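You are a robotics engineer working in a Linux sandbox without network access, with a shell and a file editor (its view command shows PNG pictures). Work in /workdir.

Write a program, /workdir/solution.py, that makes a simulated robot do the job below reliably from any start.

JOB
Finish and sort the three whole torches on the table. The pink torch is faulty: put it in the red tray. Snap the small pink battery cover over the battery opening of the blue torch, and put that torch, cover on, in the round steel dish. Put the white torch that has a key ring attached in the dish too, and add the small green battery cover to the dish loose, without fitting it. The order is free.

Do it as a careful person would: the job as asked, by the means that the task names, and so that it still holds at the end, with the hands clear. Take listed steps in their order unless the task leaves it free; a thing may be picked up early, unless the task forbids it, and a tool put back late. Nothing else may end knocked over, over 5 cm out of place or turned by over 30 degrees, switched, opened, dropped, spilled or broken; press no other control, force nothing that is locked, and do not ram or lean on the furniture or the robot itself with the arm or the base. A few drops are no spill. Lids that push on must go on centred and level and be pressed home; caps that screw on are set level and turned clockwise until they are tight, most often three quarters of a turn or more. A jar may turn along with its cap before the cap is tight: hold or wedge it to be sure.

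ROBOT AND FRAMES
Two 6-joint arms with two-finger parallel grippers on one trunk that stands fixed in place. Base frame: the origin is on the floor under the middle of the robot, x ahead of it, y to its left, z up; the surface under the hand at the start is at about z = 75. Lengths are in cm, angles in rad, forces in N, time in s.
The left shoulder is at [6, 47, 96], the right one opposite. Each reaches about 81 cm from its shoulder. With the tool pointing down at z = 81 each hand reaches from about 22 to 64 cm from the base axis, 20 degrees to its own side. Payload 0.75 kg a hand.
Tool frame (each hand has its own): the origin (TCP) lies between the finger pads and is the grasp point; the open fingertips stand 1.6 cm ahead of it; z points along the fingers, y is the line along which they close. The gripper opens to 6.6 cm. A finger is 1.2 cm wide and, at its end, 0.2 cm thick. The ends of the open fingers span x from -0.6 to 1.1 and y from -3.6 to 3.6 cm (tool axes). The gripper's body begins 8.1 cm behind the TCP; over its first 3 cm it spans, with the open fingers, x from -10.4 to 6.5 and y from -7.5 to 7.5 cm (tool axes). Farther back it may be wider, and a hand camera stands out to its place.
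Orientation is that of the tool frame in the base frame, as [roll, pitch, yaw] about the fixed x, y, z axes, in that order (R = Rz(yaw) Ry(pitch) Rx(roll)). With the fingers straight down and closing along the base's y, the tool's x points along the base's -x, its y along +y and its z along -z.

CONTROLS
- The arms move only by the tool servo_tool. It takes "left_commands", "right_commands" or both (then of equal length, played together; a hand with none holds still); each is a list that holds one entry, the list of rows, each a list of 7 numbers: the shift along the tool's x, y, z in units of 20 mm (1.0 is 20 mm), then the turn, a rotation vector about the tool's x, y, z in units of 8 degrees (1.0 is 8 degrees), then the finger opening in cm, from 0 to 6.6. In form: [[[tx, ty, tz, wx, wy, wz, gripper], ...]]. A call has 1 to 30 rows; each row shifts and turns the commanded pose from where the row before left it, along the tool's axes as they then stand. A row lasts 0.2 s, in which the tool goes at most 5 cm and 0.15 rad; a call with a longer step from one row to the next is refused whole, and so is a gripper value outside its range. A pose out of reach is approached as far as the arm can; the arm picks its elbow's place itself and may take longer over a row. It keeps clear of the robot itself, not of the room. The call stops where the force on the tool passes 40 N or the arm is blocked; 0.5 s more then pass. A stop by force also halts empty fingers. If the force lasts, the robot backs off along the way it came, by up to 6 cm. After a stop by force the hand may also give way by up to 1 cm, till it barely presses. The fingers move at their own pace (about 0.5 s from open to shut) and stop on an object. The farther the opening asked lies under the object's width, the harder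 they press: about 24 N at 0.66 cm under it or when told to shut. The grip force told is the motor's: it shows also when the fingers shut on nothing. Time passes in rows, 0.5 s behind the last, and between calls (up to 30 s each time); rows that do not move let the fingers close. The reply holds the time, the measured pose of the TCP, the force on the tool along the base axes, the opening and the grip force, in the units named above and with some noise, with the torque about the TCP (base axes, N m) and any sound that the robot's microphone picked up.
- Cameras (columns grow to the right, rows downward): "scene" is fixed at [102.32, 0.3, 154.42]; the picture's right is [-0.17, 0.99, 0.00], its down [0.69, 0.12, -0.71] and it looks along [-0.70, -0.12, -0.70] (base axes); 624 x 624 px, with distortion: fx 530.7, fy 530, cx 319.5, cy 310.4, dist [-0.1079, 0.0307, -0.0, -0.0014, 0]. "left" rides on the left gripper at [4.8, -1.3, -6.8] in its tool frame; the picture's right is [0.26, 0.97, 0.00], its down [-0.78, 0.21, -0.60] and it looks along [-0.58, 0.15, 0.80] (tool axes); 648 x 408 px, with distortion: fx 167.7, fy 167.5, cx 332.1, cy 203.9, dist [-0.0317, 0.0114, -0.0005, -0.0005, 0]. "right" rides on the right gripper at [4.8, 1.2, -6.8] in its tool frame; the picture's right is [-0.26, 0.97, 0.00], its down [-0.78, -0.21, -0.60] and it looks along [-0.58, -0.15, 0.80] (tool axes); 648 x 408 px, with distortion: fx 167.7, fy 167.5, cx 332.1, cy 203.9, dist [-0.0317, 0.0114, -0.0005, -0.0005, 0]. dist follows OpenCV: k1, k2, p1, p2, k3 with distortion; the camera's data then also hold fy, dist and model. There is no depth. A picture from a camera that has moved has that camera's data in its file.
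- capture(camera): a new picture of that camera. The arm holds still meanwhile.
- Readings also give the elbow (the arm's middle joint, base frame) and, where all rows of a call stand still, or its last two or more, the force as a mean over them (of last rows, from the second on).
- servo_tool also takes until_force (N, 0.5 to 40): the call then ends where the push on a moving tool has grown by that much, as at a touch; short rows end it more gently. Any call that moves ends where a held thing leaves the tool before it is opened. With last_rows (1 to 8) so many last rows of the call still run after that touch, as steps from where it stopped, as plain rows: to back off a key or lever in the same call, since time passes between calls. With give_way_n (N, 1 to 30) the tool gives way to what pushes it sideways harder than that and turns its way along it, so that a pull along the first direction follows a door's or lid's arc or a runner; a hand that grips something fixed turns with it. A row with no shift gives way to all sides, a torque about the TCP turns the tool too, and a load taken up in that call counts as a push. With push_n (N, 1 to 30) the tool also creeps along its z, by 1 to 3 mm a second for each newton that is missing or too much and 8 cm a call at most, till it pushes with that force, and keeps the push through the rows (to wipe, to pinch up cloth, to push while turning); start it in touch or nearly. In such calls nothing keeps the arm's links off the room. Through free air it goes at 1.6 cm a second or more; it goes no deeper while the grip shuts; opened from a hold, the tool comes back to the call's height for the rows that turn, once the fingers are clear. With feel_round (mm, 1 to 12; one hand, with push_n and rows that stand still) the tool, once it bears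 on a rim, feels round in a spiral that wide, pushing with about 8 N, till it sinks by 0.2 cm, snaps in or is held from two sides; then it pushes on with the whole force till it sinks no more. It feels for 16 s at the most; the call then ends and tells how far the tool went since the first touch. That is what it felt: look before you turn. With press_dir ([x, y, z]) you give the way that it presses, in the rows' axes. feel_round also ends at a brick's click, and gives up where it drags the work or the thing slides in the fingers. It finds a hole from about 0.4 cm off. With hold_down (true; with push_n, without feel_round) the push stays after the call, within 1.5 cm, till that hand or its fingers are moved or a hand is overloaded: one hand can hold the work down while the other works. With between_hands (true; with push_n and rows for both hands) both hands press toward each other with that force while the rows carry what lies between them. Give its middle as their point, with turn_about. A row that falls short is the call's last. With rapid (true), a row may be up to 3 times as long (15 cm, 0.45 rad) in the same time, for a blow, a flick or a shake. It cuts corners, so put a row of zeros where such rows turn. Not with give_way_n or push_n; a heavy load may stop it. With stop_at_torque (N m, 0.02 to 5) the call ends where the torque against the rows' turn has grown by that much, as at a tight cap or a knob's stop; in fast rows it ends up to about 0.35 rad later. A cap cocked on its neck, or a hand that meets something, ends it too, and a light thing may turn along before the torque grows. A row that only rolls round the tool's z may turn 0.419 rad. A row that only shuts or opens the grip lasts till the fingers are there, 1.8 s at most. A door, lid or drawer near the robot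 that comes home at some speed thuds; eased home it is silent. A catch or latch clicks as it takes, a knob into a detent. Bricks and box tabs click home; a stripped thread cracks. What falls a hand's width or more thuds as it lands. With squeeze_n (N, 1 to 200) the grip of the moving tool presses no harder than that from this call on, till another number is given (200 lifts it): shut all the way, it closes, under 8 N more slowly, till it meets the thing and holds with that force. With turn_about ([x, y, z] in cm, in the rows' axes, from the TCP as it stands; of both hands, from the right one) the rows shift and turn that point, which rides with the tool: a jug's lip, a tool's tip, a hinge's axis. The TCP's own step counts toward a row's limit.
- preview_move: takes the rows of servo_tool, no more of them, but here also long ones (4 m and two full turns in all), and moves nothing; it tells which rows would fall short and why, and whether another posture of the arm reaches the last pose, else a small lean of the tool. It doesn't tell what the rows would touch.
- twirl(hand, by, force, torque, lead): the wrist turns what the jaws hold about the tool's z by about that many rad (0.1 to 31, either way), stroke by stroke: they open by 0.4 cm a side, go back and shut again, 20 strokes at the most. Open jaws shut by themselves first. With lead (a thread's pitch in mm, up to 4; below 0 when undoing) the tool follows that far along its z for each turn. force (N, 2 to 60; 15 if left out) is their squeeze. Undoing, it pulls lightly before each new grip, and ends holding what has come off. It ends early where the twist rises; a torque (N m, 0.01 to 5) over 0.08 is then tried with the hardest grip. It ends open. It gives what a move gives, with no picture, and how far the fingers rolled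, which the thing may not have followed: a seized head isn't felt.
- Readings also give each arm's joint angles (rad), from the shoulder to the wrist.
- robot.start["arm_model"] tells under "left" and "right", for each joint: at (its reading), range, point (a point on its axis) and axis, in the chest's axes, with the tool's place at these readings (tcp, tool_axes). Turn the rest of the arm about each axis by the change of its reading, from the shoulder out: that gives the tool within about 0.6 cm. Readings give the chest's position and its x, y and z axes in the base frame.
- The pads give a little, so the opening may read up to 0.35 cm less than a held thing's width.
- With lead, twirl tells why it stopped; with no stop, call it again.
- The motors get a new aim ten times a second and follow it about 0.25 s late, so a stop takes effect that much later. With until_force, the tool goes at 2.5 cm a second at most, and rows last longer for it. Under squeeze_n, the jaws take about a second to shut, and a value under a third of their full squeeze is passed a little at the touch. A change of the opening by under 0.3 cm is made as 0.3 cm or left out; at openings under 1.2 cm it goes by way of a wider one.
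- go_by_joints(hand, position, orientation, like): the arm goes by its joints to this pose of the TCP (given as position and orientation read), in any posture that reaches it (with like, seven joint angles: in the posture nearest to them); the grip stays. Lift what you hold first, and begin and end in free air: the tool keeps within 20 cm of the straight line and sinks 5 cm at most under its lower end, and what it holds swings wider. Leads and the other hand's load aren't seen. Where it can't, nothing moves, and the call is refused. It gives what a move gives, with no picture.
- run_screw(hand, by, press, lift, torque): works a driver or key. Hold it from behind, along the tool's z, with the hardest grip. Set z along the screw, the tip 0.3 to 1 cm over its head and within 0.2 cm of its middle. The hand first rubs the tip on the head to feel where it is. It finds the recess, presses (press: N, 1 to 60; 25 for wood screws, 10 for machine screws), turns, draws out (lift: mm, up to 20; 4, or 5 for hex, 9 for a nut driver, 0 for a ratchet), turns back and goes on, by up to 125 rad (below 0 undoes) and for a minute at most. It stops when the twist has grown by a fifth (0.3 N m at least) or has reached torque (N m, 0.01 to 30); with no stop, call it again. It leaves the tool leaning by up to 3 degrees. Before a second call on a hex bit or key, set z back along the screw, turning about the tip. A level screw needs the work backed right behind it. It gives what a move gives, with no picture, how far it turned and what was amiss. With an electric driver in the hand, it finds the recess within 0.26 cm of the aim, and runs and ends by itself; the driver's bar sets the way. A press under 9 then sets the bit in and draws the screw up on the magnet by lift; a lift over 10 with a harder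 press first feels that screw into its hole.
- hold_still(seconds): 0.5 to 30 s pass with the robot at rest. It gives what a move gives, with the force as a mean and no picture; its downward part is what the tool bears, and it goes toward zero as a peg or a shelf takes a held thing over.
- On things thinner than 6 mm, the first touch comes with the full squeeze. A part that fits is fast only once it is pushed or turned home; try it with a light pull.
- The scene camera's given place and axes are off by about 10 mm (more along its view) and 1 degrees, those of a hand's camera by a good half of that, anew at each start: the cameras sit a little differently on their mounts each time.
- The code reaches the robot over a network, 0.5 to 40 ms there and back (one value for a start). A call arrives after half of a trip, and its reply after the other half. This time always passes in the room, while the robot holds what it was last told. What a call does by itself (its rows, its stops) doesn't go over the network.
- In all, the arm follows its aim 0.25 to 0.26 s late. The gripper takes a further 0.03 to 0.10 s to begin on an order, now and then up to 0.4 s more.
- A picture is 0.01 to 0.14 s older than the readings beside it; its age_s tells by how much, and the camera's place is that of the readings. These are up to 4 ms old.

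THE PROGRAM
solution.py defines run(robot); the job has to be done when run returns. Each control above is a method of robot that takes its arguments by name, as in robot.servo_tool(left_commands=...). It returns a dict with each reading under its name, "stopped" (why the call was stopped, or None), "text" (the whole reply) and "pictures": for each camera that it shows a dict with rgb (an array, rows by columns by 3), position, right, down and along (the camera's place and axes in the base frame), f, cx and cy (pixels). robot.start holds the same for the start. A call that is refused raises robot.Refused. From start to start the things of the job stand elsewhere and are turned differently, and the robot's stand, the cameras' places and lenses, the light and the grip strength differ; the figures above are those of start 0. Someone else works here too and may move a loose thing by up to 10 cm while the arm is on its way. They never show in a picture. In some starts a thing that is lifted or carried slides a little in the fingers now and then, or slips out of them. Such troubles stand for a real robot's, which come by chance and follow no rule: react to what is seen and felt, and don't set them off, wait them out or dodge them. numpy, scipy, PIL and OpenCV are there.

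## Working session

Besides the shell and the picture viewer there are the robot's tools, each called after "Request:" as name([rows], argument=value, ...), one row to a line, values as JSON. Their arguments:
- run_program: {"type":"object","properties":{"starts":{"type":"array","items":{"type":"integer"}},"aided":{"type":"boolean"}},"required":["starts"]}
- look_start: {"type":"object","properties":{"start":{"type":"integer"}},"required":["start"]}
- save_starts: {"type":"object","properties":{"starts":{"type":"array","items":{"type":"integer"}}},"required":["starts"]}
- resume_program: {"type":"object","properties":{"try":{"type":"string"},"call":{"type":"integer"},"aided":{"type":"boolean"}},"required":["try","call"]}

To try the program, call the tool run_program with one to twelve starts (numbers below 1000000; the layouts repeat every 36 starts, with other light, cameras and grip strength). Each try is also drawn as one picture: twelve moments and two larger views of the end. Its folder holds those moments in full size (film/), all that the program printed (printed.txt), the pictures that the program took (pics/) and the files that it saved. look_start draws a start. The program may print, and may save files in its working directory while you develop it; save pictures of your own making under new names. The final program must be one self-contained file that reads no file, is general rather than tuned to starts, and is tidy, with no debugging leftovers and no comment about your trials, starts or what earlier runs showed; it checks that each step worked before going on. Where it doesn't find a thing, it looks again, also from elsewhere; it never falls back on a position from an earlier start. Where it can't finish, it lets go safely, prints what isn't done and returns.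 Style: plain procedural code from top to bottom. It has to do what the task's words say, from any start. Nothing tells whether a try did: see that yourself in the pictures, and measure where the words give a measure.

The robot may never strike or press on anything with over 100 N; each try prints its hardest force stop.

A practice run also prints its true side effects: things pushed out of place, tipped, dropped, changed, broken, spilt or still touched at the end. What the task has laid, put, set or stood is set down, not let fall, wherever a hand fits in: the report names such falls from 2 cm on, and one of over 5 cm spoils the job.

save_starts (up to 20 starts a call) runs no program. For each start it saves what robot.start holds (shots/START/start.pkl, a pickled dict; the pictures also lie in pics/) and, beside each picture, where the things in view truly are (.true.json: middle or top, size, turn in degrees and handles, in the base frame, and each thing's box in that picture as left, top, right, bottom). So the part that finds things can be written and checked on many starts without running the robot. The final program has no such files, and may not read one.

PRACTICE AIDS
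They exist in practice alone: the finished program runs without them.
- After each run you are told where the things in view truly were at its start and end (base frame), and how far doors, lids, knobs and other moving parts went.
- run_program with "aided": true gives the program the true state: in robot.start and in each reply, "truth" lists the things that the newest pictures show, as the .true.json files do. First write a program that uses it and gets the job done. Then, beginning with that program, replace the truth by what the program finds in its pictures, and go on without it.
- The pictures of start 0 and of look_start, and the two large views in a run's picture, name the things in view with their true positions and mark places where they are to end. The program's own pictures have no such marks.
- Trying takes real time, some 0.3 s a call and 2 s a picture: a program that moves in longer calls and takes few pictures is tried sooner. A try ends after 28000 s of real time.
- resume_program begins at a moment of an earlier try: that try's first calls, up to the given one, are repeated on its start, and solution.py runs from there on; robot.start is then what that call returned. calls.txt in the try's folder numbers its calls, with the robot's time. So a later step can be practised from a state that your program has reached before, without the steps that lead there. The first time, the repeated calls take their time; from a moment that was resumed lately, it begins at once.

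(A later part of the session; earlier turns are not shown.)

```bash
cd /workdir; cat dev/geo.py dev/kin.py dev/arm.py dev/col.py dev/spy.py
```

```text
from itertools import product

import cv2
import numpy as np
from scipy.interpolate import PchipInterpolator
from scipy.ndimage import gaussian_filter1d
from scipy.optimize import least_squares
from scipy.spatial import cKDTree
from scipy.spatial.transform import Rotation

TABLE = 75.0            # height of the table top (cm)


# ---------------------------------------------------------------- poses and cameras

def frame(position, rotation=None):
    """A 4 x 4 pose."""
    pose = np.eye(4)
    pose[:3, 3] = position
    if rotation is not None:
        pose[:3, :3] = rotation
    return pose


def turn(vector):
    return Rotation.from_rotvec(vector).as_matrix()


def nudged(pose, step):
    """The pose shifted by step[:3] and turned in place by step[3:], both in the outer axes."""
    return frame(pose[:3, 3] + step[:3], turn(step[3:6]) @ pose[:3, :3])


def gap(start, end):
    """The step that takes one pose to the other (see nudged)."""
    spin = Rotation.from_matrix(end[:3, :3] @ start[:3, :3].T).as_rotvec()
    return np.r_[end[:3, 3] - start[:3, 3], spin]


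def distance(pose, other):
    """How far apart two poses are, seen from above."""
    return np.linalg.norm(pose[:2, 3] - other[:2, 3])


def carry(pose, points):
    return np.asarray(points, float) @ pose[:3, :3].T + pose[:3, 3]


def inv(pose):
    return frame(-pose[:3, :3].T @ pose[:3, 3], pose[:3, :3].T)


def make_view(picture):
    """A picture with its lens and the pose that the robot gives for its camera."""
    axes = np.column_stack([picture["right"], picture["down"], picture["along"]])
    pose = frame(picture["position"], Rotation.from_matrix(axes).as_matrix())
    lens = np.array([[picture["f"], 0, picture["cx"]],
                     [0, picture.get("fy", picture["f"]), picture["cy"]], [0, 0, 1]], float)
    return {"rgb": np.ascontiguousarray(picture["rgb"]), "lens": lens, "given": pose, "pose": pose.copy(),
            "dist": np.array(picture.get("dist", np.zeros(5)), float)}


def project(view, points, pose=None):
    """Pixels of points; those behind the camera land far outside the picture."""
    local = carry(inv(view["pose"] if pose is None else pose), points)
    depth = np.maximum(local[..., 2], 1e-3)
    x, y = np.clip(local[..., 0] / depth, -4, 4), np.clip(local[..., 1] / depth, -4, 4)
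    k1, k2, p1, p2, k3 = view["dist"]
    r2 = x * x + y * y
    radial = 1 + r2 * (k1 + r2 * (k2 + r2 * k3))
    u = x * radial + 2 * p1 * x * y + p2 * (r2 + 2 * x * x)
    v = y * radial + p1 * (r2 + 2 * y * y) + 2 * p2 * x * y
    lens = view["lens"]
    return np.stack([lens[0, 0] * u + lens[0, 2], lens[1, 1] * v + lens[1, 2]], -1)


def rays(view, pixels):
    """Viewing directions of pixels in the camera's axes, at depth 1."""
    pixels = np.asarray(pixels, float).reshape(-1, 1, 2)
    flat = cv2.undistortPointsIter(pixels, view["lens"], view["dist"], None, None,
                                   (cv2.TERM_CRITERIA_COUNT, 30, 0))[:, 0]
    return np.c_[flat, np.ones(len(flat))]


def on_level(pose, directions, z):
    """Where the rays of a camera meet the level z."""
    outward = directions @ pose[:3, :3].T
    reach = (z - pose[2, 3]) / np.minimum(outward[:, 2], -1e-3)
    return pose[:3, 3] + outward * reach[:, None]


def sample(image, pixels):
    pixels = pixels.astype(np.float32)
    return cv2.remap(image, pixels[..., 0], pixels[..., 1], cv2.INTER_LINEAR, borderMode=cv2.BORDER_REPLICATE)


def inside(view, pixels, margin=2):
    height, width = view["rgb"].shape[:2]
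    return ((pixels[..., 0] > margin) & (pixels[..., 0] < width - 1 - margin)
            & (pixels[..., 1] > margin) & (pixels[..., 1] < height - 1 - margin))


def level_grid(corner, shape, cell, z):
    """Points of a grid on the level z: rows go along x, columns along y."""
    x, y = np.meshgrid(corner[0] + cell * np.arange(shape[0]), corner[1] + cell * np.arange(shape[1]), indexing="ij")
    return np.stack([x, y, np.full_like(x, z)], -1)


# ---------------------------------------------------------------- arm kinematics

def make_chain(start, side):
    """The arm's six real joints in the base frame."""
    model = start["arm_model"][side]
    chest = frame(start["chest position"], np.array(start["chest axes"], float).T)
    real = [i for i, axis in enumerate(model["axis"]) if np.linalg.norm(axis) > 0.5]
    axes = np.array(model["axis"], float)[real] @ chest[:3, :3].T
    tool = frame(model["tcp"], Rotation.from_matrix(np.array(model["tool_axes"], float).T).as_matrix())
    return {"real": real, "at": np.array(model["at"])[real], "range": np.array(model["range"])[real],
            "points": carry(chest, np.array(model["point"])[real]), "tool": chest @ tool,
            "axes": axes / np.linalg.norm(axes, axis=1, keepdims=True)}


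def forward(chain, angles):
    """The tool's pose at these joint angles, and its Jacobian (cm and rad per rad)."""
    moved, points, axes = np.eye(4), [], []
    for point, axis, change in zip(chain["points"], chain["axes"], angles - chain["at"]):
        points.append(carry(moved, point))
        axes.append(moved[:3, :3] @ axis)
        spin = cv2.Rodrigues(axis * change)[0]
        moved = moved @ frame(point - spin @ point, spin)
    tool = moved @ chain["tool"]
    return tool, np.c_[np.cross(axes, tool[:3, 3] - np.array(points)), axes].T


def solve_joints(chain, pose, seed):
    """Joint angles near the seed that give the pose, or None."""
    angles, weight = np.array(seed, float), np.array([1, 1, 1, 20, 20, 20])
    for _ in range(40):
        tool, jacobian = forward(chain, angles)
        miss = gap(tool, pose) * weight
        if np.linalg.norm(miss) < 0.003:
            return angles
        jacobian = jacobian * weight[:, None]
        step = np.linalg.solve(jacobian.T @ jacobian + 0.5 * np.eye(6), jacobian.T @ miss)
        angles += step / max(1, np.abs(step).max() / 0.4)
    return None


# ---------------------------------------------------------------- moving an arm
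# The joints are soft and have friction: a joint rests `sag` off its aim, and trails it by `band`
# against the way it last went. Both are learnt while moving and taken out of the commands.
# `drift` is the step from the pose that is read to where the hand camera shows the tool to be.

STRAIGHT_DOWN = np.diag([-1.0, 1.0, -1.0])
JOINT_STEP = np.array([0.05, 0.045, 0.06, 0.09, 0.09, 0.13])      # rad in one row
WIDE = 6.6


def make_arm(robot, side, sounds):
    chain = make_chain(robot.start, side)
    arm = {"robot": robot, "side": side, "chain": chain, "joints": chain["at"], "grip": WIDE, "drift": np.zeros(6),
           "sag": np.array([0, 0.012, 0.005, 0, 0, 0]), "band": np.array([3, 17, 9, 7, 4, 3]) / 1000,
           "doubt": np.tile(np.diag([0.008, 0.004]) ** 2, (6, 1, 1)), "sounds": sounds, "load": None}
    take_readings(arm, robot.start)
    arm["aim"] = arm["read"]
    arm["mount"] = arm["given mount"] = inv(arm["read"]) @ make_view(robot.start["pictures"][side])["given"]
    return arm


def take_readings(arm, reply):
    side = arm["side"]
    arm["read"] = frame(reply[side + "_position"], Rotation.from_euler("xyz", reply[side + "_orientation"]).as_matrix())
    angles = np.array(reply[side + "_joint angles"])[arm["chain"]["real"]]
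    solved = solve_joints(arm["chain"], arm["read"], angles)
    arm["joints"] = angles if solved is None else solved
    arm["opening"], arm["force"] = reply[side + "_opening"], np.array(reply[side + "_force"])


def tool_pose(arm):
    """Where the tool truly is."""
    return nudged(arm["read"], arm["drift"])


def hand(position, yaw, lean=(0, 0)):
    """A tool pose: fingers down and turned by yaw, then leant so that they point toward lean (x, y in rad)."""
    return frame(position, turn([lean[1], -lean[0], 0]) @ turn([0, 0, yaw]) @ STRAIGHT_DOWN)


def yaw_and_lean(pose):
    along = pose[:3, 2]
    flat = np.linalg.norm(along[:2])
    lean = along[:2] / max(flat, 1e-9) * np.arctan2(flat, -along[2])
    upright = turn([-lean[1], lean[0], 0]) @ pose[:3, :3] @ STRAIGHT_DOWN
    return np.arctan2(upright[1, 0], upright[0, 0]), lean


def wrapped(angle):
    return (angle + np.pi) % (2 * np.pi) - np.pi


def raised(pose, height):
    return frame(pose[:3, 3] + [0, 0, height], pose[:3, :3])


def backed(pose, length):
    return pose @ frame([0, 0, -length])


def within_range(chain, angles, margin):
    return angles is not None and bool(np.all((angles > chain["range"][:, 0] + margin)
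                                              & (angles < chain["range"][:, 1] - margin)))


def stretch(arm, pose):
    """How far the wrist is from the shoulder at a tool pose, as a share of the straight arm."""
    shoulder, elbow, _, wrist = arm["chain"]["points"][1:5]
    back = carry(inv(arm["chain"]["tool"]), wrist)
    length = np.linalg.norm(elbow - shoulder) + np.linalg.norm(wrist - elbow)
    return np.linalg.norm(carry(pose, back) - shoulder) / length


def is_untwisted(angles):
    """Whether the wrist is bent its usual way, clear of the straight posture in which it flips."""
    return angles[4] > 0.2 and abs(angles[3]) < 1.6


def joints_for(arm, pose):
    """The joint angles for a tool pose, or None where it is out of reach."""
    chain = arm["chain"]
    if stretch(arm, pose) > 0.985:
        return None
    outward = pose[:2, 3] - chain["points"][0, :2]
    seed = np.array([np.arctan2(outward[1], outward[0]) * chain["axes"][0, 2], 0.5, 1.4, 0, 1.2, 0])
    upright = forward(chain, seed)
    seed[5] = wrapped(yaw_and_lean(pose)[0] - yaw_and_lean(upright[0])[0]) * np.sign(upright[1][5, 5])
    angles = solve_joints(chain, pose, seed)
    if angles is not None:
        angles[5] = wrapped(angles[5])
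    return angles if within_range(chain, angles, 0.12) and is_untwisted(angles) else None


def joint_path(arm, start, angles, end, step):
    """Joint angles along the straight way between two read poses, with the wrist turning whichever
    way its range allows; None where there is no such way."""
    (yaw, lean), (end_yaw, end_lean) = yaw_and_lean(start), yaw_and_lean(end)
    short = wrapped(end_yaw - yaw)
    for swing in (short, short - np.copysign(2 * np.pi, short)):
        count = int(np.ceil(max(np.linalg.norm(end[:3, 3] - start[:3, 3]) / step, abs(swing) / 0.12,
                                np.linalg.norm(end_lean - lean) / 0.07, 1)))
        path = [angles]
        for part in np.arange(1, count + 1) / count:
            pose = hand(start[:3, 3] + part * (end[:3, 3] - start[:3, 3]), yaw + part * swing,
                        lean + part * (end_lean - lean))
            solved = solve_joints(arm["chain"], pose, path[-1])
            if not (within_range(arm["chain"], solved, 0.01) or part < 0.2 and solved is not None):
                break
            pieces = int(np.ceil(max(np.max(np.abs(solved - path[-1]) / JOINT_STEP), 1)))
            path += list(np.linspace(path[-1], solved, pieces + 1)[1:])
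        else:
            return path[1:]
    return None


def rows_between(start, aims, grip):
    """servo_tool rows that take the commanded pose through the aims, and the pose after each row."""
    rows, poses = [], []
    for aim in aims:
        whole = gap(start, aim)
        count = int(np.ceil(max(np.linalg.norm(whole[:3]) / 4.8, np.linalg.norm(whole[3:]) / 0.145, 1)))
        for _ in range(count):
            step = start[:3, :3].T @ (whole / count).reshape(2, 3).T
            rows.append([*map(float, step[:, 0] / 2), *map(float, step[:, 1] / np.radians(8)), float(grip)])
            start = nudged(start, whole / count)
            poses.append(start)
    return rows, poses


def send(arm, aims, **options):
    """Commands the aims one after the other; tells whether all were played."""
    rows, poses = rows_between(arm["aim"], aims, arm["grip"])
    for first in range(0, len(rows), 30):
        try:
            reply = arm["robot"].servo_tool(**{arm["side"] + "_commands": [rows[first:first + 30]]}, **options)
        except arm["robot"].Refused:
            return False
        take_readings(arm, reply)
        arm["aim"] = poses[:first + 30][-1]
        arm["sounds"] += [line for line in reply["text"].splitlines() if line.startswith("heard")]
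        if reply["stopped"] or "out of reach" in reply["text"]:
            arm["aim"] = arm["read"] if reply["stopped"] else forward(arm["chain"], arm["joints"] - arm["sag"])[0]
            arm["doubt"][:, 0, 0] += 0.01 ** 2
            return False
    return True


def follow(arm, path):
    """Leads the joints along a path, ahead by their friction, then eases the aims to where they rest."""
    start, anchor, way, aims = arm["joints"], arm["joints"], np.zeros(6), []
    for angles in path:
        moving = np.abs(angles - anchor) > 0.0008
        way = np.where(moving, np.sign(angles - anchor), way)
        anchor = np.where(moving, angles, anchor)
        led = angles - arm["sag"] + way * arm["band"]
        aims.append(forward(arm["chain"], led)[0])
    if not send(arm, aims + [aims[-1]] * 3 + [forward(arm["chain"], path[-1] - arm["sag"])[0]]):
        return False
    travel = min(np.abs(path[-1] - start)[:5].max(), 0.5)
    arm["doubt"] += np.diag([0.02 * travel + 0.0005, 0.004 * travel + 0.0002]) ** 2
    for joint in np.flatnonzero(way):
        sight, doubt = np.array([1, -way[joint]]), arm["doubt"][joint]
        surprise = arm["joints"][joint] - path[-1][joint]
        gain = doubt @ sight / (sight @ doubt @ sight + 0.002 ** 2)
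        arm["sag"][joint] += gain[0] * surprise
        arm["band"][joint] = max(arm["band"][joint] + gain[1] * surprise, 0.001)
        doubt -= np.outer(gain, sight @ doubt)
    return True


def move(arm, *poses, step=2.0):
    """Takes the tool through true poses in straight lines; tells whether it got through."""
    start, path = arm["read"], [arm["joints"]]
    for pose in poses:
        end = nudged(pose, -arm["drift"])
        piece = joint_path(arm, start, path[-1], end, step)
        if piece is None:
            return False
        start, path = end, path + piece
    return follow(arm, path[1:])


def settle(arm, pose, tolerance=0.08, moves=3):
    """Moves to a pose again and again until the readings agree with it; tells whether the moves got through."""
    for _ in range(moves):
        if not move(arm, pose):
            return False
        if np.linalg.norm(gap(tool_pose(arm), pose)[:3]) < tolerance:
            break
    return True


def creep(arm, pose):
    """Edges down to a nearby pose in small corrections, which friction upsets least."""
    for _ in range(12):
        miss = gap(tool_pose(arm), pose)
        if np.linalg.norm(miss[:2]) < 0.05 and miss[2] > -0.12:
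            return
        step = np.r_[0.5 * miss[:2], np.clip(0.6 * miss[2], -0.2, 0.15), 0.15 * miss[3:]]
        if not send(arm, [nudged(arm["aim"], step)]):
            return


def relax(arm):
    """Stops pushing on whatever the tool touches."""
    follow(arm, [arm["joints"]])


def set_grip(arm, opening, squeeze=200):
    arm["grip"] = min(opening, WIDE)
    if not send(arm, [arm["aim"]] * (3 if squeeze > 8 else 8), squeeze_n=squeeze):
        relax(arm)


# ---------------------------------------------------------------- colours

GROUND = np.array([56, 57, 63.0])           # the table's dark ground in neutral light
HUES = [("white", 240, 241, 239), ("white", 244, 244, 233), ("blue", 198, 228, 246), ("blue", 140, 180, 215), ("pink", 245, 211, 228),
        ("pink", 215, 160, 185), ("pink", 150, 90, 112), ("green", 140, 224, 166), ("green", 80, 165, 105),
        ("red", 232, 100, 88), ("red", 175, 50, 42), ("other", 240, 230, 192), ("other", 125, 105, 80),
        ("other", 100, 130, 205), ("other", 100, 170, 50), ("other", 100, 160, 160)]


def colour_cast(view):
    """The tint of the picture, from the table's ground. A hand's camera sees it clear only above the fingers."""
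    rgb = cv2.blur(view["rgb"].astype(np.float32), (3, 3))[:None if view.get("fixed") else 140]
    pixels = np.mgrid[:rgb.shape[0]:4, :rgb.shape[1]:4].reshape(2, -1)
    x, y, _ = on_level(view["pose"], rays(view, pixels[::-1].T), TABLE).T
    seen = rgb[tuple(pixels)][(x > 20) & (x < 70) & (np.abs(y) < 45)]
    if len(seen) < 100:
        return np.ones(3)
    coolness = (seen[:, 2] - seen[:, 0]) / (seen.sum(1) + 30)
    low, high = np.quantile(coolness, [0.7, 0.92])
    cast = np.median(seen[(coolness >= low) & (coolness <= high)], axis=0) / GROUND
    return cast / cast.mean()


def colour_masks(view):
    """For each colour, how light the picture is where it has that colour; "pale" is any colour of a torch or
    cover, and "burnt" too bright to tell."""
    if "masks" not in view:
        rgb = cv2.GaussianBlur(view["rgb"].astype(np.float32), (0, 0), 0.6) + 1
        cast, misses = colour_cast(view), []
        for _, *hue in HUES:
            hue = np.float32(hue * cast)
            expected = rgb[..., hue.argmin(), None] * (hue / hue.min())
            misses.append(np.log(np.minimum(expected, 255) / rgb).std(-1) + (expected[..., hue.argmax()] > 380))
        misses[0] -= 0.004
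        misses[1] -= 0.006
        names = np.array([hue[0] for hue in HUES])[np.argmin(misses, axis=0)]
        light = np.clip((rgb.max(-1) - 85) / 170, 0, 1)
        view["masks"] = {name: light * (names == name) for name in ("white", "blue", "pink", "green", "red", "other")}
        view["masks"]["pale"] = sum(view["masks"][name] for name in ("white", "blue", "pink", "green"))
        view["masks"]["burnt"] = view["masks"]["white"] * (rgb.max(-1) > 245)
    return view["masks"]


# ---- development only
import pickle, time, os, traceback
np.set_printoptions(suppress=True,linewidth=220,precision=2)
LOG=[]; OUT=open('trace.txt','w'); QUIET=[0]
def fmt(a):
    if isinstance(a,tuple): return ' '.join(map(fmt,a))
    if isinstance(a,np.ndarray) and a.shape==(4,4): return '<%s %s>'%(a[:3,3],np.degrees(Rotation.from_matrix(a[:3,:3]).as_euler('xyz')).round(0))
    if isinstance(a,np.ndarray) and a.shape==(6,): return str(np.r_[a[:3],np.degrees(a[3:]).round(1)])
    return str(a)
def trace(*a): print(len(LOG)-1,*map(fmt,a),file=OUT,flush=True)
def log(tag,r,**extra):
    d={k:v for k,v in r.items() if k not in('pictures',)}
    d['pictures']={c:{k:(cv2.imencode('.png',v)[1] if k=='rgb' else v) for k,v in p.items()} for c,p in r.get('pictures',{}).items()}
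    d['tag']=tag; d.update(extra); LOG.append(d)
def unlog(d):
    r={k:v for k,v in d.items() if k not in('tag','args')}
    r['pictures']={c:{k:(cv2.imdecode(v,cv2.IMREAD_COLOR) if k=='rgb' else v) for k,v in p.items()} for c,p in d['pictures'].items()}
    return r
class Spy:
    def __init__(s,robot):
        s.robot=robot; s.start=robot.start; s.Refused=robot.Refused; s.old=[]
        if robot.start['clock']>0.5 and 'FRESH' not in globals():
            d,n=open('/workdir/dev/replay.txt').read().split(); s.old=pickle.load(open(f'/workdir/runs/{d}/log.pkl','rb'))[:int(n)+1]; s.start=unlog(s.old[0])
        log('start',s.start)
    def __getattr__(s,name):
        def f(**k):
            if len(LOG)<len(s.old):
                d=s.old[len(LOG)]; r=unlog(d)
                if d['tag']!=name or repr(d['args'])!=repr(k): trace('MISMATCH',name,d['tag'])
                if d['tag']!=name: raise RuntimeError('replay')
            else: r=getattr(s.robot,name)(**k)
            log(name,r,args=k)
            ex=[l for l in r['text'].split('\n') if not l.startswith(('left_','right_','chest','clock','left joints','right joints','taken','stops so far'))]
            if ex: trace('!!',' | '.join(ex)[:200])
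            if r.get('truth') and name=='capture' and k['camera']!='scene':
                p=np.array(r['pictures'][k['camera']]['position'][:2])
                t=[(t['name'][:3],*t['centre'],t['yaw'],t['tilt']) for t in r['truth'] if t['name'] in('covered torch','torch','battery cover') and np.linalg.norm(p-t['centre'][:2])<11]
                if t: trace('      T',t)
            return r
        return f
VIEWS={}; WORLD=[]
_look,_survey,_run=look,survey,run
def look(world,arm):
    v=_look(world,arm); VIEWS[len(LOG)-1]=dict(pose=v['pose'],mount=arm['mount'],located=v['located'],load=arm['load'] and arm['load']['pose']); return v
def survey(world):
    _survey(world); WORLD.append(world); trace('map',len(world['map']))
def run(robot):
    t=time.time()
    try: _run(Spy(robot))
    except Done:
        try: after(WORLD[0])
        except Exception: traceback.print_exc(); traceback.print_exc(file=OUT)
    except Exception: traceback.print_exc(); traceback.print_exc(file=OUT)
    trace('real time',round(time.time()-t))
    pickle.dump(LOG,open('log.pkl','wb'))
    pickle.dump(dict(views=VIEWS,map=[{k:w[k] for k in('rgb','lens','dist','pose','given')} for w in WORLD[0]['map']] if WORLD else None),open('views.pkl','wb'))
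class Done(Exception): pass
def save(world,name):
    rb=world['robot']; world['robot']=None
    for a in world['arms']: a['robot']=None
    w=dict(world,**{v:{k:world[v][k] for k in('rgb','lens','dist','pose','given','fixed')} for v in('view','first view')},things={k:dict({f:t[f] for f in('pose','misses','origin','fumbles') if f in t},vessel=t['vessel'] and t['vessel']['name']) for k,t in world['things'].items()},arms=[dict(a,load=a['load'] and dict(a['load'],thing=a['load']['thing']['name'])) for a in world['arms']],map=[{k:w[k] for k in('rgb','lens','dist','pose','given')} for w in world['map']])
    pickle.dump(w,open(name+'.pkl','wb')); world['robot']=rb
    for a in world['arms']: a['robot']=rb
    trace('STATE',name) if not name.startswith('after') else None
def restore(robot,path):
    w=pickle.load(open('/workdir/runs/'+path+'.pkl','rb')); w['robot']=robot; T=make_things()
    for k,t in T.items(): t.update(w['things'][k])
    w['things']=T
    for t in T.values(): t['vessel']=t['vessel'] and T[t['vessel']]
    for a in w['arms']:
        a['robot']=robot
        if a['load']: a['load']['thing']=T[a['load']['thing']]
    WORLD.append(w); return w
SKIP=()
def after(world): pass
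import warnings; warnings.filterwarnings("ignore",message="Gimbal")
```

```bash
cd /workdir; cat dev/shape.py; cat tmp/d1.py tmp/o.py tmp/s.sh tmp/t.sh tmp/sub.py; ls runs | tail -40
```

```text
# ---------------------------------------------------------------- shapes and their outlines in a picture

def make_shape(sections, squareness, window=()):
    """A body given by its cross-sections (x, half width, bottom, top), and the corners of a dark window in it."""
    sections = np.array(sections, float)
    arc = np.r_[0, np.cumsum(np.linalg.norm(np.diff(sections, axis=0), axis=1))]
    x, half, bottom, top = PchipInterpolator(arc, sections)(np.linspace(0, arc[-1], 48)).T[:, :, None]
    around = np.arange(-1, 34) * np.pi / 16
    cos, sin = (np.sign(c) * np.abs(c) ** (2 / squareness) for c in (np.cos(around), np.sin(around)))
    points = np.stack([x + 0 * cos, half * cos, (top + bottom) / 2 + (top - bottom) / 2 * sin], -1)
    normals = np.cross(np.gradient(points, axis=1), np.gradient(points, axis=0))
    points, normals = points[:, 1:-1], normals[:, 1:-1]
    normals /= np.linalg.norm(normals, axis=-1, keepdims=True) + 1e-12
    ends = np.ones_like(normals[:1]) * [1, 0, 0]
    return {"points": np.vstack([points[:1], points, points[-1:]]), "normals": np.vstack([-ends, normals, ends]),
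            "window": along_edges([*window, *window[:1]], 0.07), "skin": points[np.r_[0:47:3, 47], ::2].reshape(-1, 3),
            "parts": [(1.0, points[np.r_[first:min(first + 6, 47):2, min(first + 6, 47)], ::2].reshape(-1, 3))
                      for first in range(0, 47, 6)]}


def make_vessel(rim, floor, wall_shade):
    """An open vessel given by the corners of its rim and of its floor, anticlockwise from above."""
    rings = np.linspace(floor, rim, 8)
    count = int(np.linalg.norm(rings[-1, 1] - rings[-1, 0]) / 0.4) + 1
    skin = np.linspace(rings, np.roll(rings, 1, axis=1), count, endpoint=False)
    return {"points": np.zeros((0, 0, 3)), "normals": np.zeros((0, 0, 3)), "window": along_edges([*rim, rim[0]], 0.4),
            "skin": skin.reshape(-1, 3), "mouth": np.vstack([skin[:, -1].reshape(-1, 3) * [part, part, 1]
                                                             for part in np.arange(0.1, 1, 0.15)]),
            "parts": [(wall_shade, rings[-1]), (1.0, rings[0])]}


def along_edges(corners, spacing):
    """Points along a chain of straight edges, clear of the corners, each with the edge's direction."""
    found = [np.zeros((0, 6))]
    for first, second in zip(np.array(corners), np.array(corners)[1:]):
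        length = np.linalg.norm(second - first)
        parts = np.linspace(0.2, 0.8, int(0.6 * length / spacing) + 2)[:, None]
        found.append(np.c_[first + parts * (second - first), np.ones_like(parts) * (second - first) / length])
    return np.vstack(found)


def outline(shape, pose, view):
    """The edges of a shape, in its own frame, as the camera sees them: points and directions."""
    eye = carry(inv(pose), view["pose"][:3, 3])
    facing = ((shape["points"] - eye) * shape["normals"]).sum(-1)
    both, found = np.concatenate([shape["points"], shape["normals"]], -1), []
    for here, there in ((np.s_[:-1], np.s_[1:]), (np.s_[:, :-1], np.s_[:, 1:])):
        turning = facing[here] * facing[there] < 0
        part = (facing[here] / (facing[here] - facing[there] + 1e-12))[turning][:, None]
        found.append(both[here][turning] * (1 - part) + both[there][turning] * part)
    found = np.vstack(found)
    along = np.cross(found[:, 3:], found[:, :3] - eye)
    along /= np.linalg.norm(along, axis=1, keepdims=True) + 1e-9
    toward = eye - shape["window"][:, :3]
    in_view = toward[:, 2] > 0.35 * np.linalg.norm(toward, axis=1)
    return np.vstack([np.c_[found[:, :3], along], shape["window"][in_view]])


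def edge_pixels(view, pose, edges):
    """Pixels of edge points, and the directions in the picture that lead off the thing."""
    pixels = project(view, carry(pose, edges[:, :3]))
    along = project(view, carry(pose, edges[:, :3] + 0.02 * edges[:, 3:])) - pixels
    along /= np.linalg.norm(along, axis=1, keepdims=True) + 1e-9
    return pixels, np.c_[-along[:, 1], along[:, 0]]


def fit_pose(shape, pose, views, image_of, slack, reaches=(6, 3, 2, 2)):
    """Moves a shape, within its slack, onto the edges at which image_of(view) falls off.
    Returns the pose and the share of the outline that was found."""
    start, step, slack = pose, np.zeros(6), np.array(slack, float)
    images = [-image_of(view) for view in views]
    for reach in reaches:
        found, count = [], 0
        for view, image in zip(views, images):
            edges = outline(shape, pose, view)
            pixels, normals = edge_pixels(view, pose, edges)
            offsets, strength = steepest_rise(image, pixels, normals, reach)
            clear = (strength > 7) & inside(view, pixels, 3)
            found.append((view, edges[clear, :3], (pixels + normals * offsets[:, None])[clear], normals[clear]))
            count += len(edges)

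        def misses(step):
            return np.concatenate([((project(view, carry(nudged(start, step), points)) - seen) * normals).sum(1)
                                   for view, points, seen, normals in found])

        step = least_squares(lambda step: np.r_[robust(misses(step)[:, None], 0.2 * reach) / 2, step / slack],
                             step, x_scale=[1, 1, 1, .3, .3, .3], method="lm").x
        pose = nudged(start, step)
    return pose, (np.abs(misses(step)) < 0.8).sum() / max(count, 1)
from o import *
import os
T=make_things()['blue torch']
chan={'blueness':blueness,'red':lambda v:v['rgb'][...,0].astype(np.float32),'green':lambda v:v['rgb'][...,1].astype(np.float32)}
for f in sorted(glob.glob('/workdir/runs/0[5-7]*/trace.txt')):
    d=f.split('/')[-2]; ls=open(f).read().split('\n')
    if not os.path.exists(f.replace('trace.txt','views.pkl')): continue
    for i,l in enumerate(ls):
        if 'confirm blue' in l and '<' in l:
            p=parse(l)
            if is_lying(p) and not is_on_lens(p):
                n=int(l.split()[0])
                try: v=getview(d,n)
                except Exception: continue
                s=np.sign(p[2,1]); w=next((x.split()[-1][:4] for x in ls[i:] if ' window' in x),None)
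                print(d,n,l.split()[4],[round(float(darkness(v,dict(T,image=c),p,[-1.1,0.8*s,-0.55],[-1.1,0.8*s,0.7])),2) for c in chan.values()],'window',w)
import sys,re,glob; sys.path.insert(0,'/workdir/dev')
from util import *
use('geo','kin','arm','reg','fing','shape','models','col','find','see','plan','act','job')
def trace(*a): pass
_c={}
def runlog(d):
    if d not in _c:
        _c.clear(); _c[d]=(pickle.load(open(f'/workdir/runs/{d}/log.pkl','rb')),pickle.load(open(f'/workdir/runs/{d}/views.pkl','rb')))
    return _c[d]
def getview(d,n):
    L,V=runlog(d); cam,p=list(L[n]['pictures'].items())[0]; v=make_view(dict(p,rgb=cv2.imdecode(p['rgb'],cv2.IMREAD_COLOR)))
    v['pose']=V['map'][0]['pose'] if cam=='scene' else V['views'][n]['pose']; return v
def parse(l):
    x=list(map(float,re.findall(r'-?[\d.]+',l[l.index('<'):l.index('>')]))); return frame(x[:3],Rotation.from_euler('xyz',x[3:],degrees=True).as_matrix())
def crop(v,img,pt,w=60,size=300,poses=(),shape=None):
    c=project(v,np.array(pt,float)); s=size/w
    M=np.float32([[s,0,size/2-s*c[0]],[0,s,size/2-s*c[1]]])
    if img.ndim==2: img=cv2.cvtColor(np.uint8(np.clip(img,0,255)),cv2.COLOR_GRAY2BGR)
    else: img=np.ascontiguousarray(img[...,::-1])
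    o=cv2.warpAffine(img,M,(size,size),flags=cv2.INTER_CUBIC)
    for q,col in zip(poses,((0,255,255),(0,0,255),(0,255,0))):
        for p in project(v,carry(q,outline(shape,q,v)[:,:3])): cv2.circle(o,tuple(np.int32(M@[*p,1])),1,col,-1)
    return o
def sp(p): return '%s %s'%(p[:3,3].round(2),np.degrees(Rotation.from_matrix(p[:3,:3]).as_euler('xyz')).round(0)) if p is not None else None
import warnings; warnings.filterwarnings("ignore",message="Gimbal")
#!/bin/bash
# very compact trace
for r in "$@"; do echo "== $r"; grep -h -E "^[0-9]+ (pick| shut|lost|draw |set down|put in|SORTED|!!|confirm [a-z]+ [a-z]+ 0(\.[0-5][0-9]?)? )|Trace|Error" runs/$r/trace.txt | sed 's/stopped in row [0-9]* //; s/; the commanded.*//; s/(the readings.*//' | awk '/pick/{if(q)print q; q=$1" "$3" "$4"-"$5" "$6$7$8$9;next} / shut/{q=q" shut "$3;next} /set down/{q=q" SET";next} /put in/{q=q" PUT";next} /SORTED/{print q" => "$5" "$6; q="";next} {$1=$1; q=q" ["$0"]"} END{print q}' | cut -c1-${W:-230}; done
#!/bin/bash
# compact trace: t.sh RUN [from [to]]
awk -v a=${2:-0} -v b=${3:-9999} '$1>=a && $1<=b || $1!~/^[0-9]/' runs/$1/trace.txt | grep -v -E '^[0-9]+ +(T \[|down|near True \[[0-9, ]*\] (0.[6-9]|1)|load \[[0-9, ]*\] (0.[6-9]|1)|changed |stands|calibrate| ?at |press|cover (0.[5-9]|1.0)|sight [a-z]+( [a-z]+)?$)' | sed 's/(the readings.*//; s/; the commanded.*//' | cut -c1-${W:-130}
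def sub(f,a,b,n=1):
    s=open('/workdir/dev/'+f).read(); assert s.count(a)>=1,(f,a); open('/workdir/dev/'+f,'w').write(s.replace(a,b) if n==0 else s.replace(a,b,n))
055_start17
055_start18
055_start19
055_start20
055_start21
055_start22
056_start16
057_start16
058_start16
059_start16
060_start16
061_start16
062_start16
063_start16
064_start18
065_start16
065_start18
066_start16
066_start18
067_start59
067_start61
067_start62
067_start63
067_start64
067_start65
067_start66
067_start67
067_start69
067_start70
067_start71
068_start64
069_start64
070_start11
070_start13
070_start16
070_start19
070_start20
070_start21
070_start8
070_start9
```

```bash
cd /workdir; W=170 tmp/t.sh 070_start19 | grep -n "" | awk 'NR>=1' | sed -n 1,200p | cut -c1-170 | grep -v "sight" | tail -n +30 | head -90
```

```text
42:113 put in white torch <[45.7   1.13 77.86] [-167.   -2.   -0.]>
45:127 SORTED white torch True True
46:127 reach pink cover 0.2 0.2
47:130 confirm pink cover 0.94 [199] <[40.54 14.85 75.  ] [ 0. -0. 90.]>
48:130 pick left pink cover (0, 0, 0, -0.2) 1.27
49:136  hollow 0.019
50:137 reach pink cover 1.2 0.2
51:137 reach blue torch 3.3 0.4
52:139 confirm blue torch 0.89 [192] <[30.46  0.08 76.52] [  -0.    7. -176.]>
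54:142 reach blue torch 3.2 0.4
55:145 confirm blue torch 0.88 [209] <[30.47  0.08 76.53] [  -0.    7. -176.]>
57:148 reach blue torch 3.3 0.4
58:151 confirm blue torch 0.88 [210] <[30.46  0.08 76.52] [  -0.    7. -176.]>
60:154 reach blue torch 3.2 0.4
61:157 confirm blue torch 0.89 [205] <[30.45  0.08 76.52] [  -0.    7. -176.]>
63:160 reach blue torch 3.2 0.4
64:163 confirm blue torch 0.89 [210] <[30.46  0.08 76.52] [  -0.    7. -176.]>
66:166 reach blue torch 3.2 0.4
67:169 confirm blue torch 0.89 [209] <[30.46  0.08 76.52] [  -0.    7. -176.]>
69:172 SORTED blue torch False False
70:172 reach pink cover 0.2 0.2
71:175 confirm pink cover 0.94 [196] <[40.53 14.85 75.  ] [ 0. -0. 90.]>
72:175 pick left pink cover (0, 0, 0, -0.2) 1.27
73:181  hollow 0.013
74:182 reach pink cover 1.2 0.2
75:182 reach blue torch 3.2 0.4
76:184 confirm blue torch 0.89 [202] <[30.45  0.08 76.52] [  -0.    7. -176.]>
78:187 reach blue torch 3.2 0.4
79:190 confirm blue torch 0.89 [202] <[30.46  0.08 76.52] [  -0.    7. -176.]>
81:193 reach blue torch 3.2 0.4
82:196 confirm blue torch 0.88 [202] <[30.46  0.08 76.52] [  -0.    7. -176.]>
84:199 reach blue torch 3.2 0.4
85:202 confirm blue torch 0.89 [212] <[30.46  0.08 76.52] [  -0.    7. -176.]>
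87:205 reach blue torch 3.2 0.4
88:208 confirm blue torch 0.88 [198] <[30.47  0.08 76.52] [  -0.    7. -176.]>
90:211 reach blue torch 3.2 0.4
91:214 confirm blue torch 0.89 [205] <[30.45  0.08 76.52] [  -0.    7. -176.]>
93:217 SORTED blue torch False False
94:217 reach pink cover 0.2 0.2
95:220 confirm pink cover 0.93 [200] <[40.53 14.84 75.  ] [ 0. -0. 90.]>
96:220 pick left pink cover (0, 0, 0, -0.2) 1.27
97:226  hollow 0.003
98:227 reach pink cover 1.2 0.2
99:227 reach blue torch 3.2 0.4
100:229 confirm blue torch 0.89 [182] <[30.47  0.08 76.52] [  -0.    7. -176.]>
102:232 reach blue torch 3.3 0.4
103:235 confirm blue torch 0.89 [212] <[30.45  0.08 76.52] [  -0.    7. -176.]>
105:238 reach blue torch 3.2 0.4
106:241 confirm blue torch 0.88 [204] <[30.47  0.08 76.52] [  -0.    7. -176.]>
108:244 reach blue torch 3.2 0.4
109:247 confirm blue torch 0.89 [207] <[30.47  0.08 76.52] [  -0.    7. -176.]>
111:250 reach blue torch 3.2 0.4
112:253 confirm blue torch 0.89 [196] <[30.46  0.08 76.52] [  -0.    7. -176.]>
114:256 reach blue torch 3.2 0.4
115:259 confirm blue torch 0.88 [201] <[30.48  0.08 76.53] [  -0.    7. -176.]>
117:262 SORTED blue torch False False
118:262 reach pink cover 0.2 0.2
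119:265 confirm pink cover 0.94 [205] <[40.54 14.85 75.  ] [ 0. -0. 90.]>
120:265 pick left pink cover (0, 0, 0, -0.2) 1.27
121:271  hollow 0.014
122:272 reach pink cover 1.2 0.2
123:272 reach blue torch 3.2 0.4
124:274 confirm blue torch 0.87 [197] <[30.48  0.08 76.52] [  -0.    7. -176.]>
126:277 reach blue torch 3.3 0.4
127:280 confirm blue torch 0.89 [214] <[30.45  0.08 76.52] [  -0.    7. -176.]>
129:283 reach blue torch 3.2 0.4
130:286 confirm blue torch 0.89 [213] <[30.45  0.08 76.52] [  -0.    7. -176.]>
132:289 reach blue torch 3.2 0.4
133:292 confirm blue torch 0.88 [200] <[30.48  0.08 76.53] [  -0.    7. -176.]>
135:295 reach blue torch 3.3 0.4
136:298 confirm blue torch 0.89 [203] <[30.46  0.08 76.52] [  -0.    7. -176.]>
138:301 reach blue torch 3.2 0.4
139:304 confirm blue torch 0.88 [199] <[30.46  0.08 76.52] [  -0.    7. -176.]>
141:307 SORTED blue torch False False
142:307 reach pink cover 0.2 0.2
143:310 confirm pink cover 0.93 [205] <[40.54 14.86 75.  ] [ 0. -0. 90.]>
144:310 pick left pink cover (0, 0, 0, -0.2) 1.27
145:316  hollow 0.002
146:317 reach pink cover 1.2 0.2
147:317 reach blue torch 3.2 0.4
148:319 confirm blue torch 0.88 [200] <[30.46  0.08 76.52] [  -0.    7. -176.]>
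150:322 reach blue torch 3.2 0.4
151:325 confirm blue torch 0.89 [200] <[30.46  0.08 76.52] [  -0.    7. -176.]>
153:328 reach blue torch 3.2 0.4
154:331 confirm blue torch 0.88 [201] <[30.45  0.08 76.52] [  -0.    7. -176.]>
156:334 reach blue torch 3.2 0.4
157:337 confirm blue torch 0.88 [200] <[30.47  0.08 76.53] [  -0.    7. -176.]>
159:340 reach blue torch 3.2 0.4
160:343 confirm blue torch 0.88 [198] <[30.47  0.08 76.53] [  -0.    7. -176.]>
162:346 reach blue torch 3.2 0.4
```

```bash
cd /workdir; W=300 tmp/s.sh 070_start8 070_start9 070_start20
```

```text
== 070_start8
30 left pink-torch (0,0,0,2.4) shut 2.43 PUT => True True
55 right green-cover (180,0,0,-0.2) shut 2.22 => False False
72 right green-cover (0,-12,0,-0.2) shut 1.2 PUT => True True
100 right white-torch (0,0,8,2.4) shut 2.43 PUT => True True
128 left pink-cover (0,0,0,-0.2)
137 left blue-torch (180,-15,0,2.2750000000000004) shut 2.46 SET
164 left blue-torch (0,24,0,-1.1) shut 2.16 SET
189 right blue-torch (0,40,0,-1.1) shut 2.16
213 left pink-cover (180,-24,0,-0.2) shut 1.11 [224 !! (left hand): the held thing left the tool] [224 lost pink cover 0.0] SET => False False
249 left pink-cover (180,0,0,-0.2)
259 left pink-cover (180,-40,0,0.6) shut 1.11 SET
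287 left pink-cover (0,0,0,-0.2)
299 right blue-torch (0,40,0,-1.1) shut 2.16
323 left pink-cover (180,-24,0,-0.2) shut 1.17 [459 !! heard: snap] PUT => True True

== 070_start9
30 left pink-torch (0,0,0,2.4) shut 2.46 PUT => True True
57 right green-cover (0,12,0,-0.2) shut 1.14 PUT [70 !! (right hand): the held thing left the tool] [74 lost green cover 0.0] => False True
103 right white-torch (0,15,15,2.475) shut 2.46 PUT => True True
130 left pink-cover (0,0,0,-0.2)
140 right blue-torch (0,24,0,-1.1) shut 2.18 SET
163 right blue-torch (0,40,0,-1.1) shut 2.16
188 left pink-cover (180,-24,0,-0.2) shut 1.19 [254 !! heard: snap] PUT => True True

== 070_start20
30 left pink-torch (180,15,0,2.2750000000000004) shut 2.46 PUT => True True
57 right green-cover (0,24,0,-0.2) [65 !! right hand out of reach, approached as far as the arm can: row 1 (row 1: the arm would meet the robot's body; short by 0.4 cm and 0.0 rad)] shut 2.69 => False False
73 right green-cover (0,12,0,-0.2) shut 1.2 PUT [84 !! (right hand): the held thing left the tool] [84 lost green cover 0.0] => False False
96 right green-cover (180,-24,0,-0.2) [98 !! right hand out of reach, approached as far as the arm can: row 4 (row 4: the arm would meet the robot's body; short by 0.7 cm and 0.017 rad)] => False False
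109 right white-torch (0,0,21,2.4) shut 2.46 PUT => True True
137 left pink-cover (0,0,0,-0.2)
148 left blue-torch (0,24,0,-1.1) shut 2.16 SET
175 right blue-torch (0,40,0,-1.1) shut 2.14
199 left pink-cover (180,-24,0,-0.2) shut 1.17 [260 !! heard: snap] PUT => True True
283 right green-cover (180,-12,0,-0.2) shut 1.15 PUT => True True
```

```bash
cd /workdir; awk '$1>=323 && $1<=462' runs/070_start8/trace.txt | cut -c1-150 | awk '!/ press/ || NR%3==0' | head -90
```

```text
323 confirm pink cover 0.94 [161] <[34.36  3.23 75.  ] [-0. -0. 76.]>
323 pick left pink cover (180, -24, 0, -0.2) 1.27
326  near True [207] 1.0 <[34.36  3.23 75.  ] [-0. -0. 76.]>
329  near True [202] 1.0 <[34.36  3.23 75.  ] [-0. -0. 76.]>
329  hollow 0.018
331  at [-0.02  0.13  0.06  0.1   0.    0.1 ] [ 4.8 -3.7  4.8]
332  shut 1.17 1.27 [-0.09  0.   -0.11 -0.   -0.1  -0.  ]
334  load [124] 0.93 [ 0.09 -0.01  0.01  0.    0.3  -0.  ]
334 STATE ahead
337  load [80, 81] 0.94 [ 0.08 -0.01 -0.01 -0.    0.5  -0.  ]
338  cover 0.88 [ 0.15  0.03  1.11  0.2  -0.2  -0.5 ] [-0.02  0.15  1.11  0.2  -0.2  -0.2 ]
350  cover 0.82 [ 0.01 -0.04  0.68 -0.1   0.3  -0.2 ] [ 0.06 -0.07  0.68 -0.1   0.3   0.3 ]
358  cover 0.76 [-0.01 -0.    0.11 -0.    0.5  -0.2 ] [ 0.04  0.    0.11 -0.    0.5   0.2 ]
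362  cover 1.0 [0.04 0.   0.   0.   0.   0.  ] [ 0.15  0.03  0.   -0.   -0.    0.6 ]
379  press 2.0 [-0.03 -0.1   0.28] [ 30.02 -15.33  77.19]
382  press 7.4 [-0.1   0.12  0.03] [ 30.02 -15.33  77.19]
385  press 13.3 [-0.09  0.11 -0.01] [ 30.02 -15.33  77.19]
387  cover 0.75 [ 0.15  0.03  0.   -0.   -0.    0.6 ] [ 0.15  0.02  0.   -0.   -0.   -0.8 ]
405  load [85, 85] 0.62 [-0.04 -0.01 -0.06 -0.    1.4  -0.2 ]
406  cover 0.77 [ 0.02 -0.03  1.15  0.1   0.6  -0.2 ] [-0.03  0.    1.15  0.2   0.6  -3.3 ]
419  cover 0.87 [-0.05  0.01  0.61 -0.1   0.8  -0.2 ] [ 0.02 -0.03  0.61 -0.    0.8  -3.2 ]
432  cover 0.66 [-0.03  0.03  0.16 -0.2   0.1   0.  ] [ 0.07 -0.    0.16 -0.2   0.1  -0.4 ]
436  cover 1.0 [ 0.07 -0.    0.    0.    0.    0.  ] [ 0.15  0.02  0.   -0.   -0.    0.4 ]
451  press 7.1 [-0.07  0.07  0.02] [ 30.02 -15.31  77.18]
454  press 12.2 [-0.1   0.09 -0.01] [ 30.02 -15.31  77.18]
457  press 15.4 [-0.12  0.11 -0.05] [ 30.02 -15.31  77.18]
459 !! heard: snap
459  press 20.0 [-0.14  0.15 -0.18] [ 30.02 -15.31  77.18]
461  cover 0.71 [ 0.15  0.02  0.   -0.   -0.    0.4 ] [ 0.1  -0.02 -0.   -0.   -0.    0.1 ]
```

```bash
cd /workdir; awk '$1>=55 && $1<=98' runs/070_start9/trace.txt | cut -c1-170 | grep -v changed; echo; awk '$1>=52 && $1<=104' runs/070_start20/trace.txt | cut -c1-170 | grep -v changed
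```

```text
55   sight tray 0.8 <[38.09 25.2  75.  ] [ 0. -0. 36.]>
55   sight pink torch 0.85 <[38.58 27.32 76.2 ] [ 97.   0. 143.]>
55 SORTED pink torch True True
55 reach green cover 0.2 0.2
57 confirm green cover 0.91 [304] <[ 27.22 -24.74  75.  ] [  -0.   -0. -110.]>
57 pick right green cover (0, 12, 0, -0.2) 1.27
60  near True [239] 0.95 <[ 27.22 -24.73  75.  ] [  -0.   -0. -110.]>
63  near True [109] 0.9 <[ 27.23 -24.72  75.  ] [  -0.   -0. -111.]>
63  hollow 0.0
66  at [-0.05 -0.15  0.08 -0.5   0.2  -0.4 ] [-1.  -1.9  4.8]
67  shut 1.14 1.27 [ 0.18  0.   -0.05 -0.    0.5   0.  ]
67 put in green cover <[ 50.76 -18.6   77.69] [-180.    0. -150.]>
69   stands dish 0.31 [-0.08 -0.02]
70 !! stopped in row 4 (right hand): the held thing left the tool; the commanded pose is now the measured one
72  down 2.7 [ 0.04  0.27  0.21  0.8  -0.2  -0.2 ] [10.1  6.4 -0.9] 0.0
73  down 2.1 [-0.12 -0.09 -0.3  -0.2   0.4   0.1 ] [-1.7 -0.9 -1.9] 0.0
74 lost green cover 0.0
79   sight dish 0.9 <[ 50.45 -18.78  75.  ] [-0.  1. -0.]>
79   sight green cover 0.63 <[ 47.14 -17.94  75.  ] [  -0.   -0. -125.]>
80   sight green cover 0.63 <[ 47.13 -17.96  75.  ] [  -0.   -0. -125.]>
82   sight green cover
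84   sight green cover
85   sight green cover
87   sight green cover
91   sight green cover
93   sight green cover
94   sight green cover
96   sight green cover
98   sight green cover
98   sight green cover
98   sight green cover
98   sight green cover
98   sight green cover
98   sight green cover
98   sight green cover
98   sight green cover
98 SORTED green cover False True
98 reach white torch 1.5 1.5

54   sight tray 0.81 <[37.22 22.87 75.  ] [ -0.  -1. 153.]>
54   sight pink torch 0.62 <[35.1 19.3 76.5] [ -0.   6. 147.]>
54 SORTED pink torch True True
54 reach green cover 1.9 1.9
57 confirm green cover 0.93 [320] <[ 22.98 -12.04  75.  ] [  -0.    0. -124.]>
57 pick right green cover (0, 24, 0, -0.2) 1.27
60  near True [311] 1.0 <[ 22.98 -12.03  75.  ] [  -0.    0. -125.]>
63  near True [247] 1.0 <[ 22.97 -12.04  75.  ] [  -0.    0. -125.]>
63  hollow 0.008
65 !! right hand out of reach, approached as far as the arm can: row 1 (row 1: the arm would meet the robot's body; short by 0.4 cm and 0.0 rad)
65  at [-0.01  0.02  0.13  0.2  -0.    0.1 ] [-3.6 -8.8  6.1]
65  shut 2.69 1.27 [ 0.03  0.   -0.13 -0.   -0.2  -0.  ]
70   sight green cover 0.91 <[ 22.88 -11.99  75.  ] [   0.    0. -124.]>
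70 SORTED green cover False False
70 reach green cover 2.9 2.4
73 confirm green cover 0.91 [302] <[ 22.97 -12.02  75.  ] [  -0.   -0. -125.]>
73 pick right green cover (0, 12, 0, -0.2) 1.27
76  near True [295] 0.99 <[ 22.98 -12.03  75.  ] [  -0.   -0. -125.]>
79  near True [226] 0.8 <[ 23. -12.  75.] [  -0.   -0. -125.]>
79  hollow 0.0
82  at [ 0.   -0.03  0.17  0.   -0.1   0.5 ] [0.7 0.4 8.7]
83  shut 1.2 1.27 [ 0.05 -0.   -0.16  0.   -0.1  -0.  ]
83 put in green cover <[45.81 -6.67 77.77] [ 180.    5. -135.]>
84 !! stopped in row 4 (right hand): the held thing left the tool; the commanded pose is now the measured one
84 lost green cover 0.0
89   sight green cover 0.89 <[ 24.43 -14.12  75.  ] [ 0. -0. 51.]>
89 SORTED green cover False False
89 reach green cover 0.4 0.4
92 confirm green cover 0.86 [352] <[ 24.89 -14.21  75.  ] [   0.   -0. -134.]>
94 confirm green cover 0.76 [326] <[ 24.78 -14.22  75.  ] [-0. -0. 45.]>
96 confirm green cover 0.8 [353] <[ 24.87 -14.24  75.  ] [   0.   -0. -134.]>
96 pick right green cover (180, -24, 0, -0.2) 1.27
98 !! right hand out of reach, approached as far as the arm can: row 4 (row 4: the arm would meet the robot's body; short by 0.7 cm and 0.017 rad)
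99  near False [13, 221] 0.55 <[ 24.76 -14.03  75.  ] [  -0.   -0. -132.]>
104   sight green cover 0.89 <[ 24.42 -14.13  75.  ] [ 0. -0. 50.]>
104 SORTED green cover False False
104 reach white torch 1.8 1.8
```

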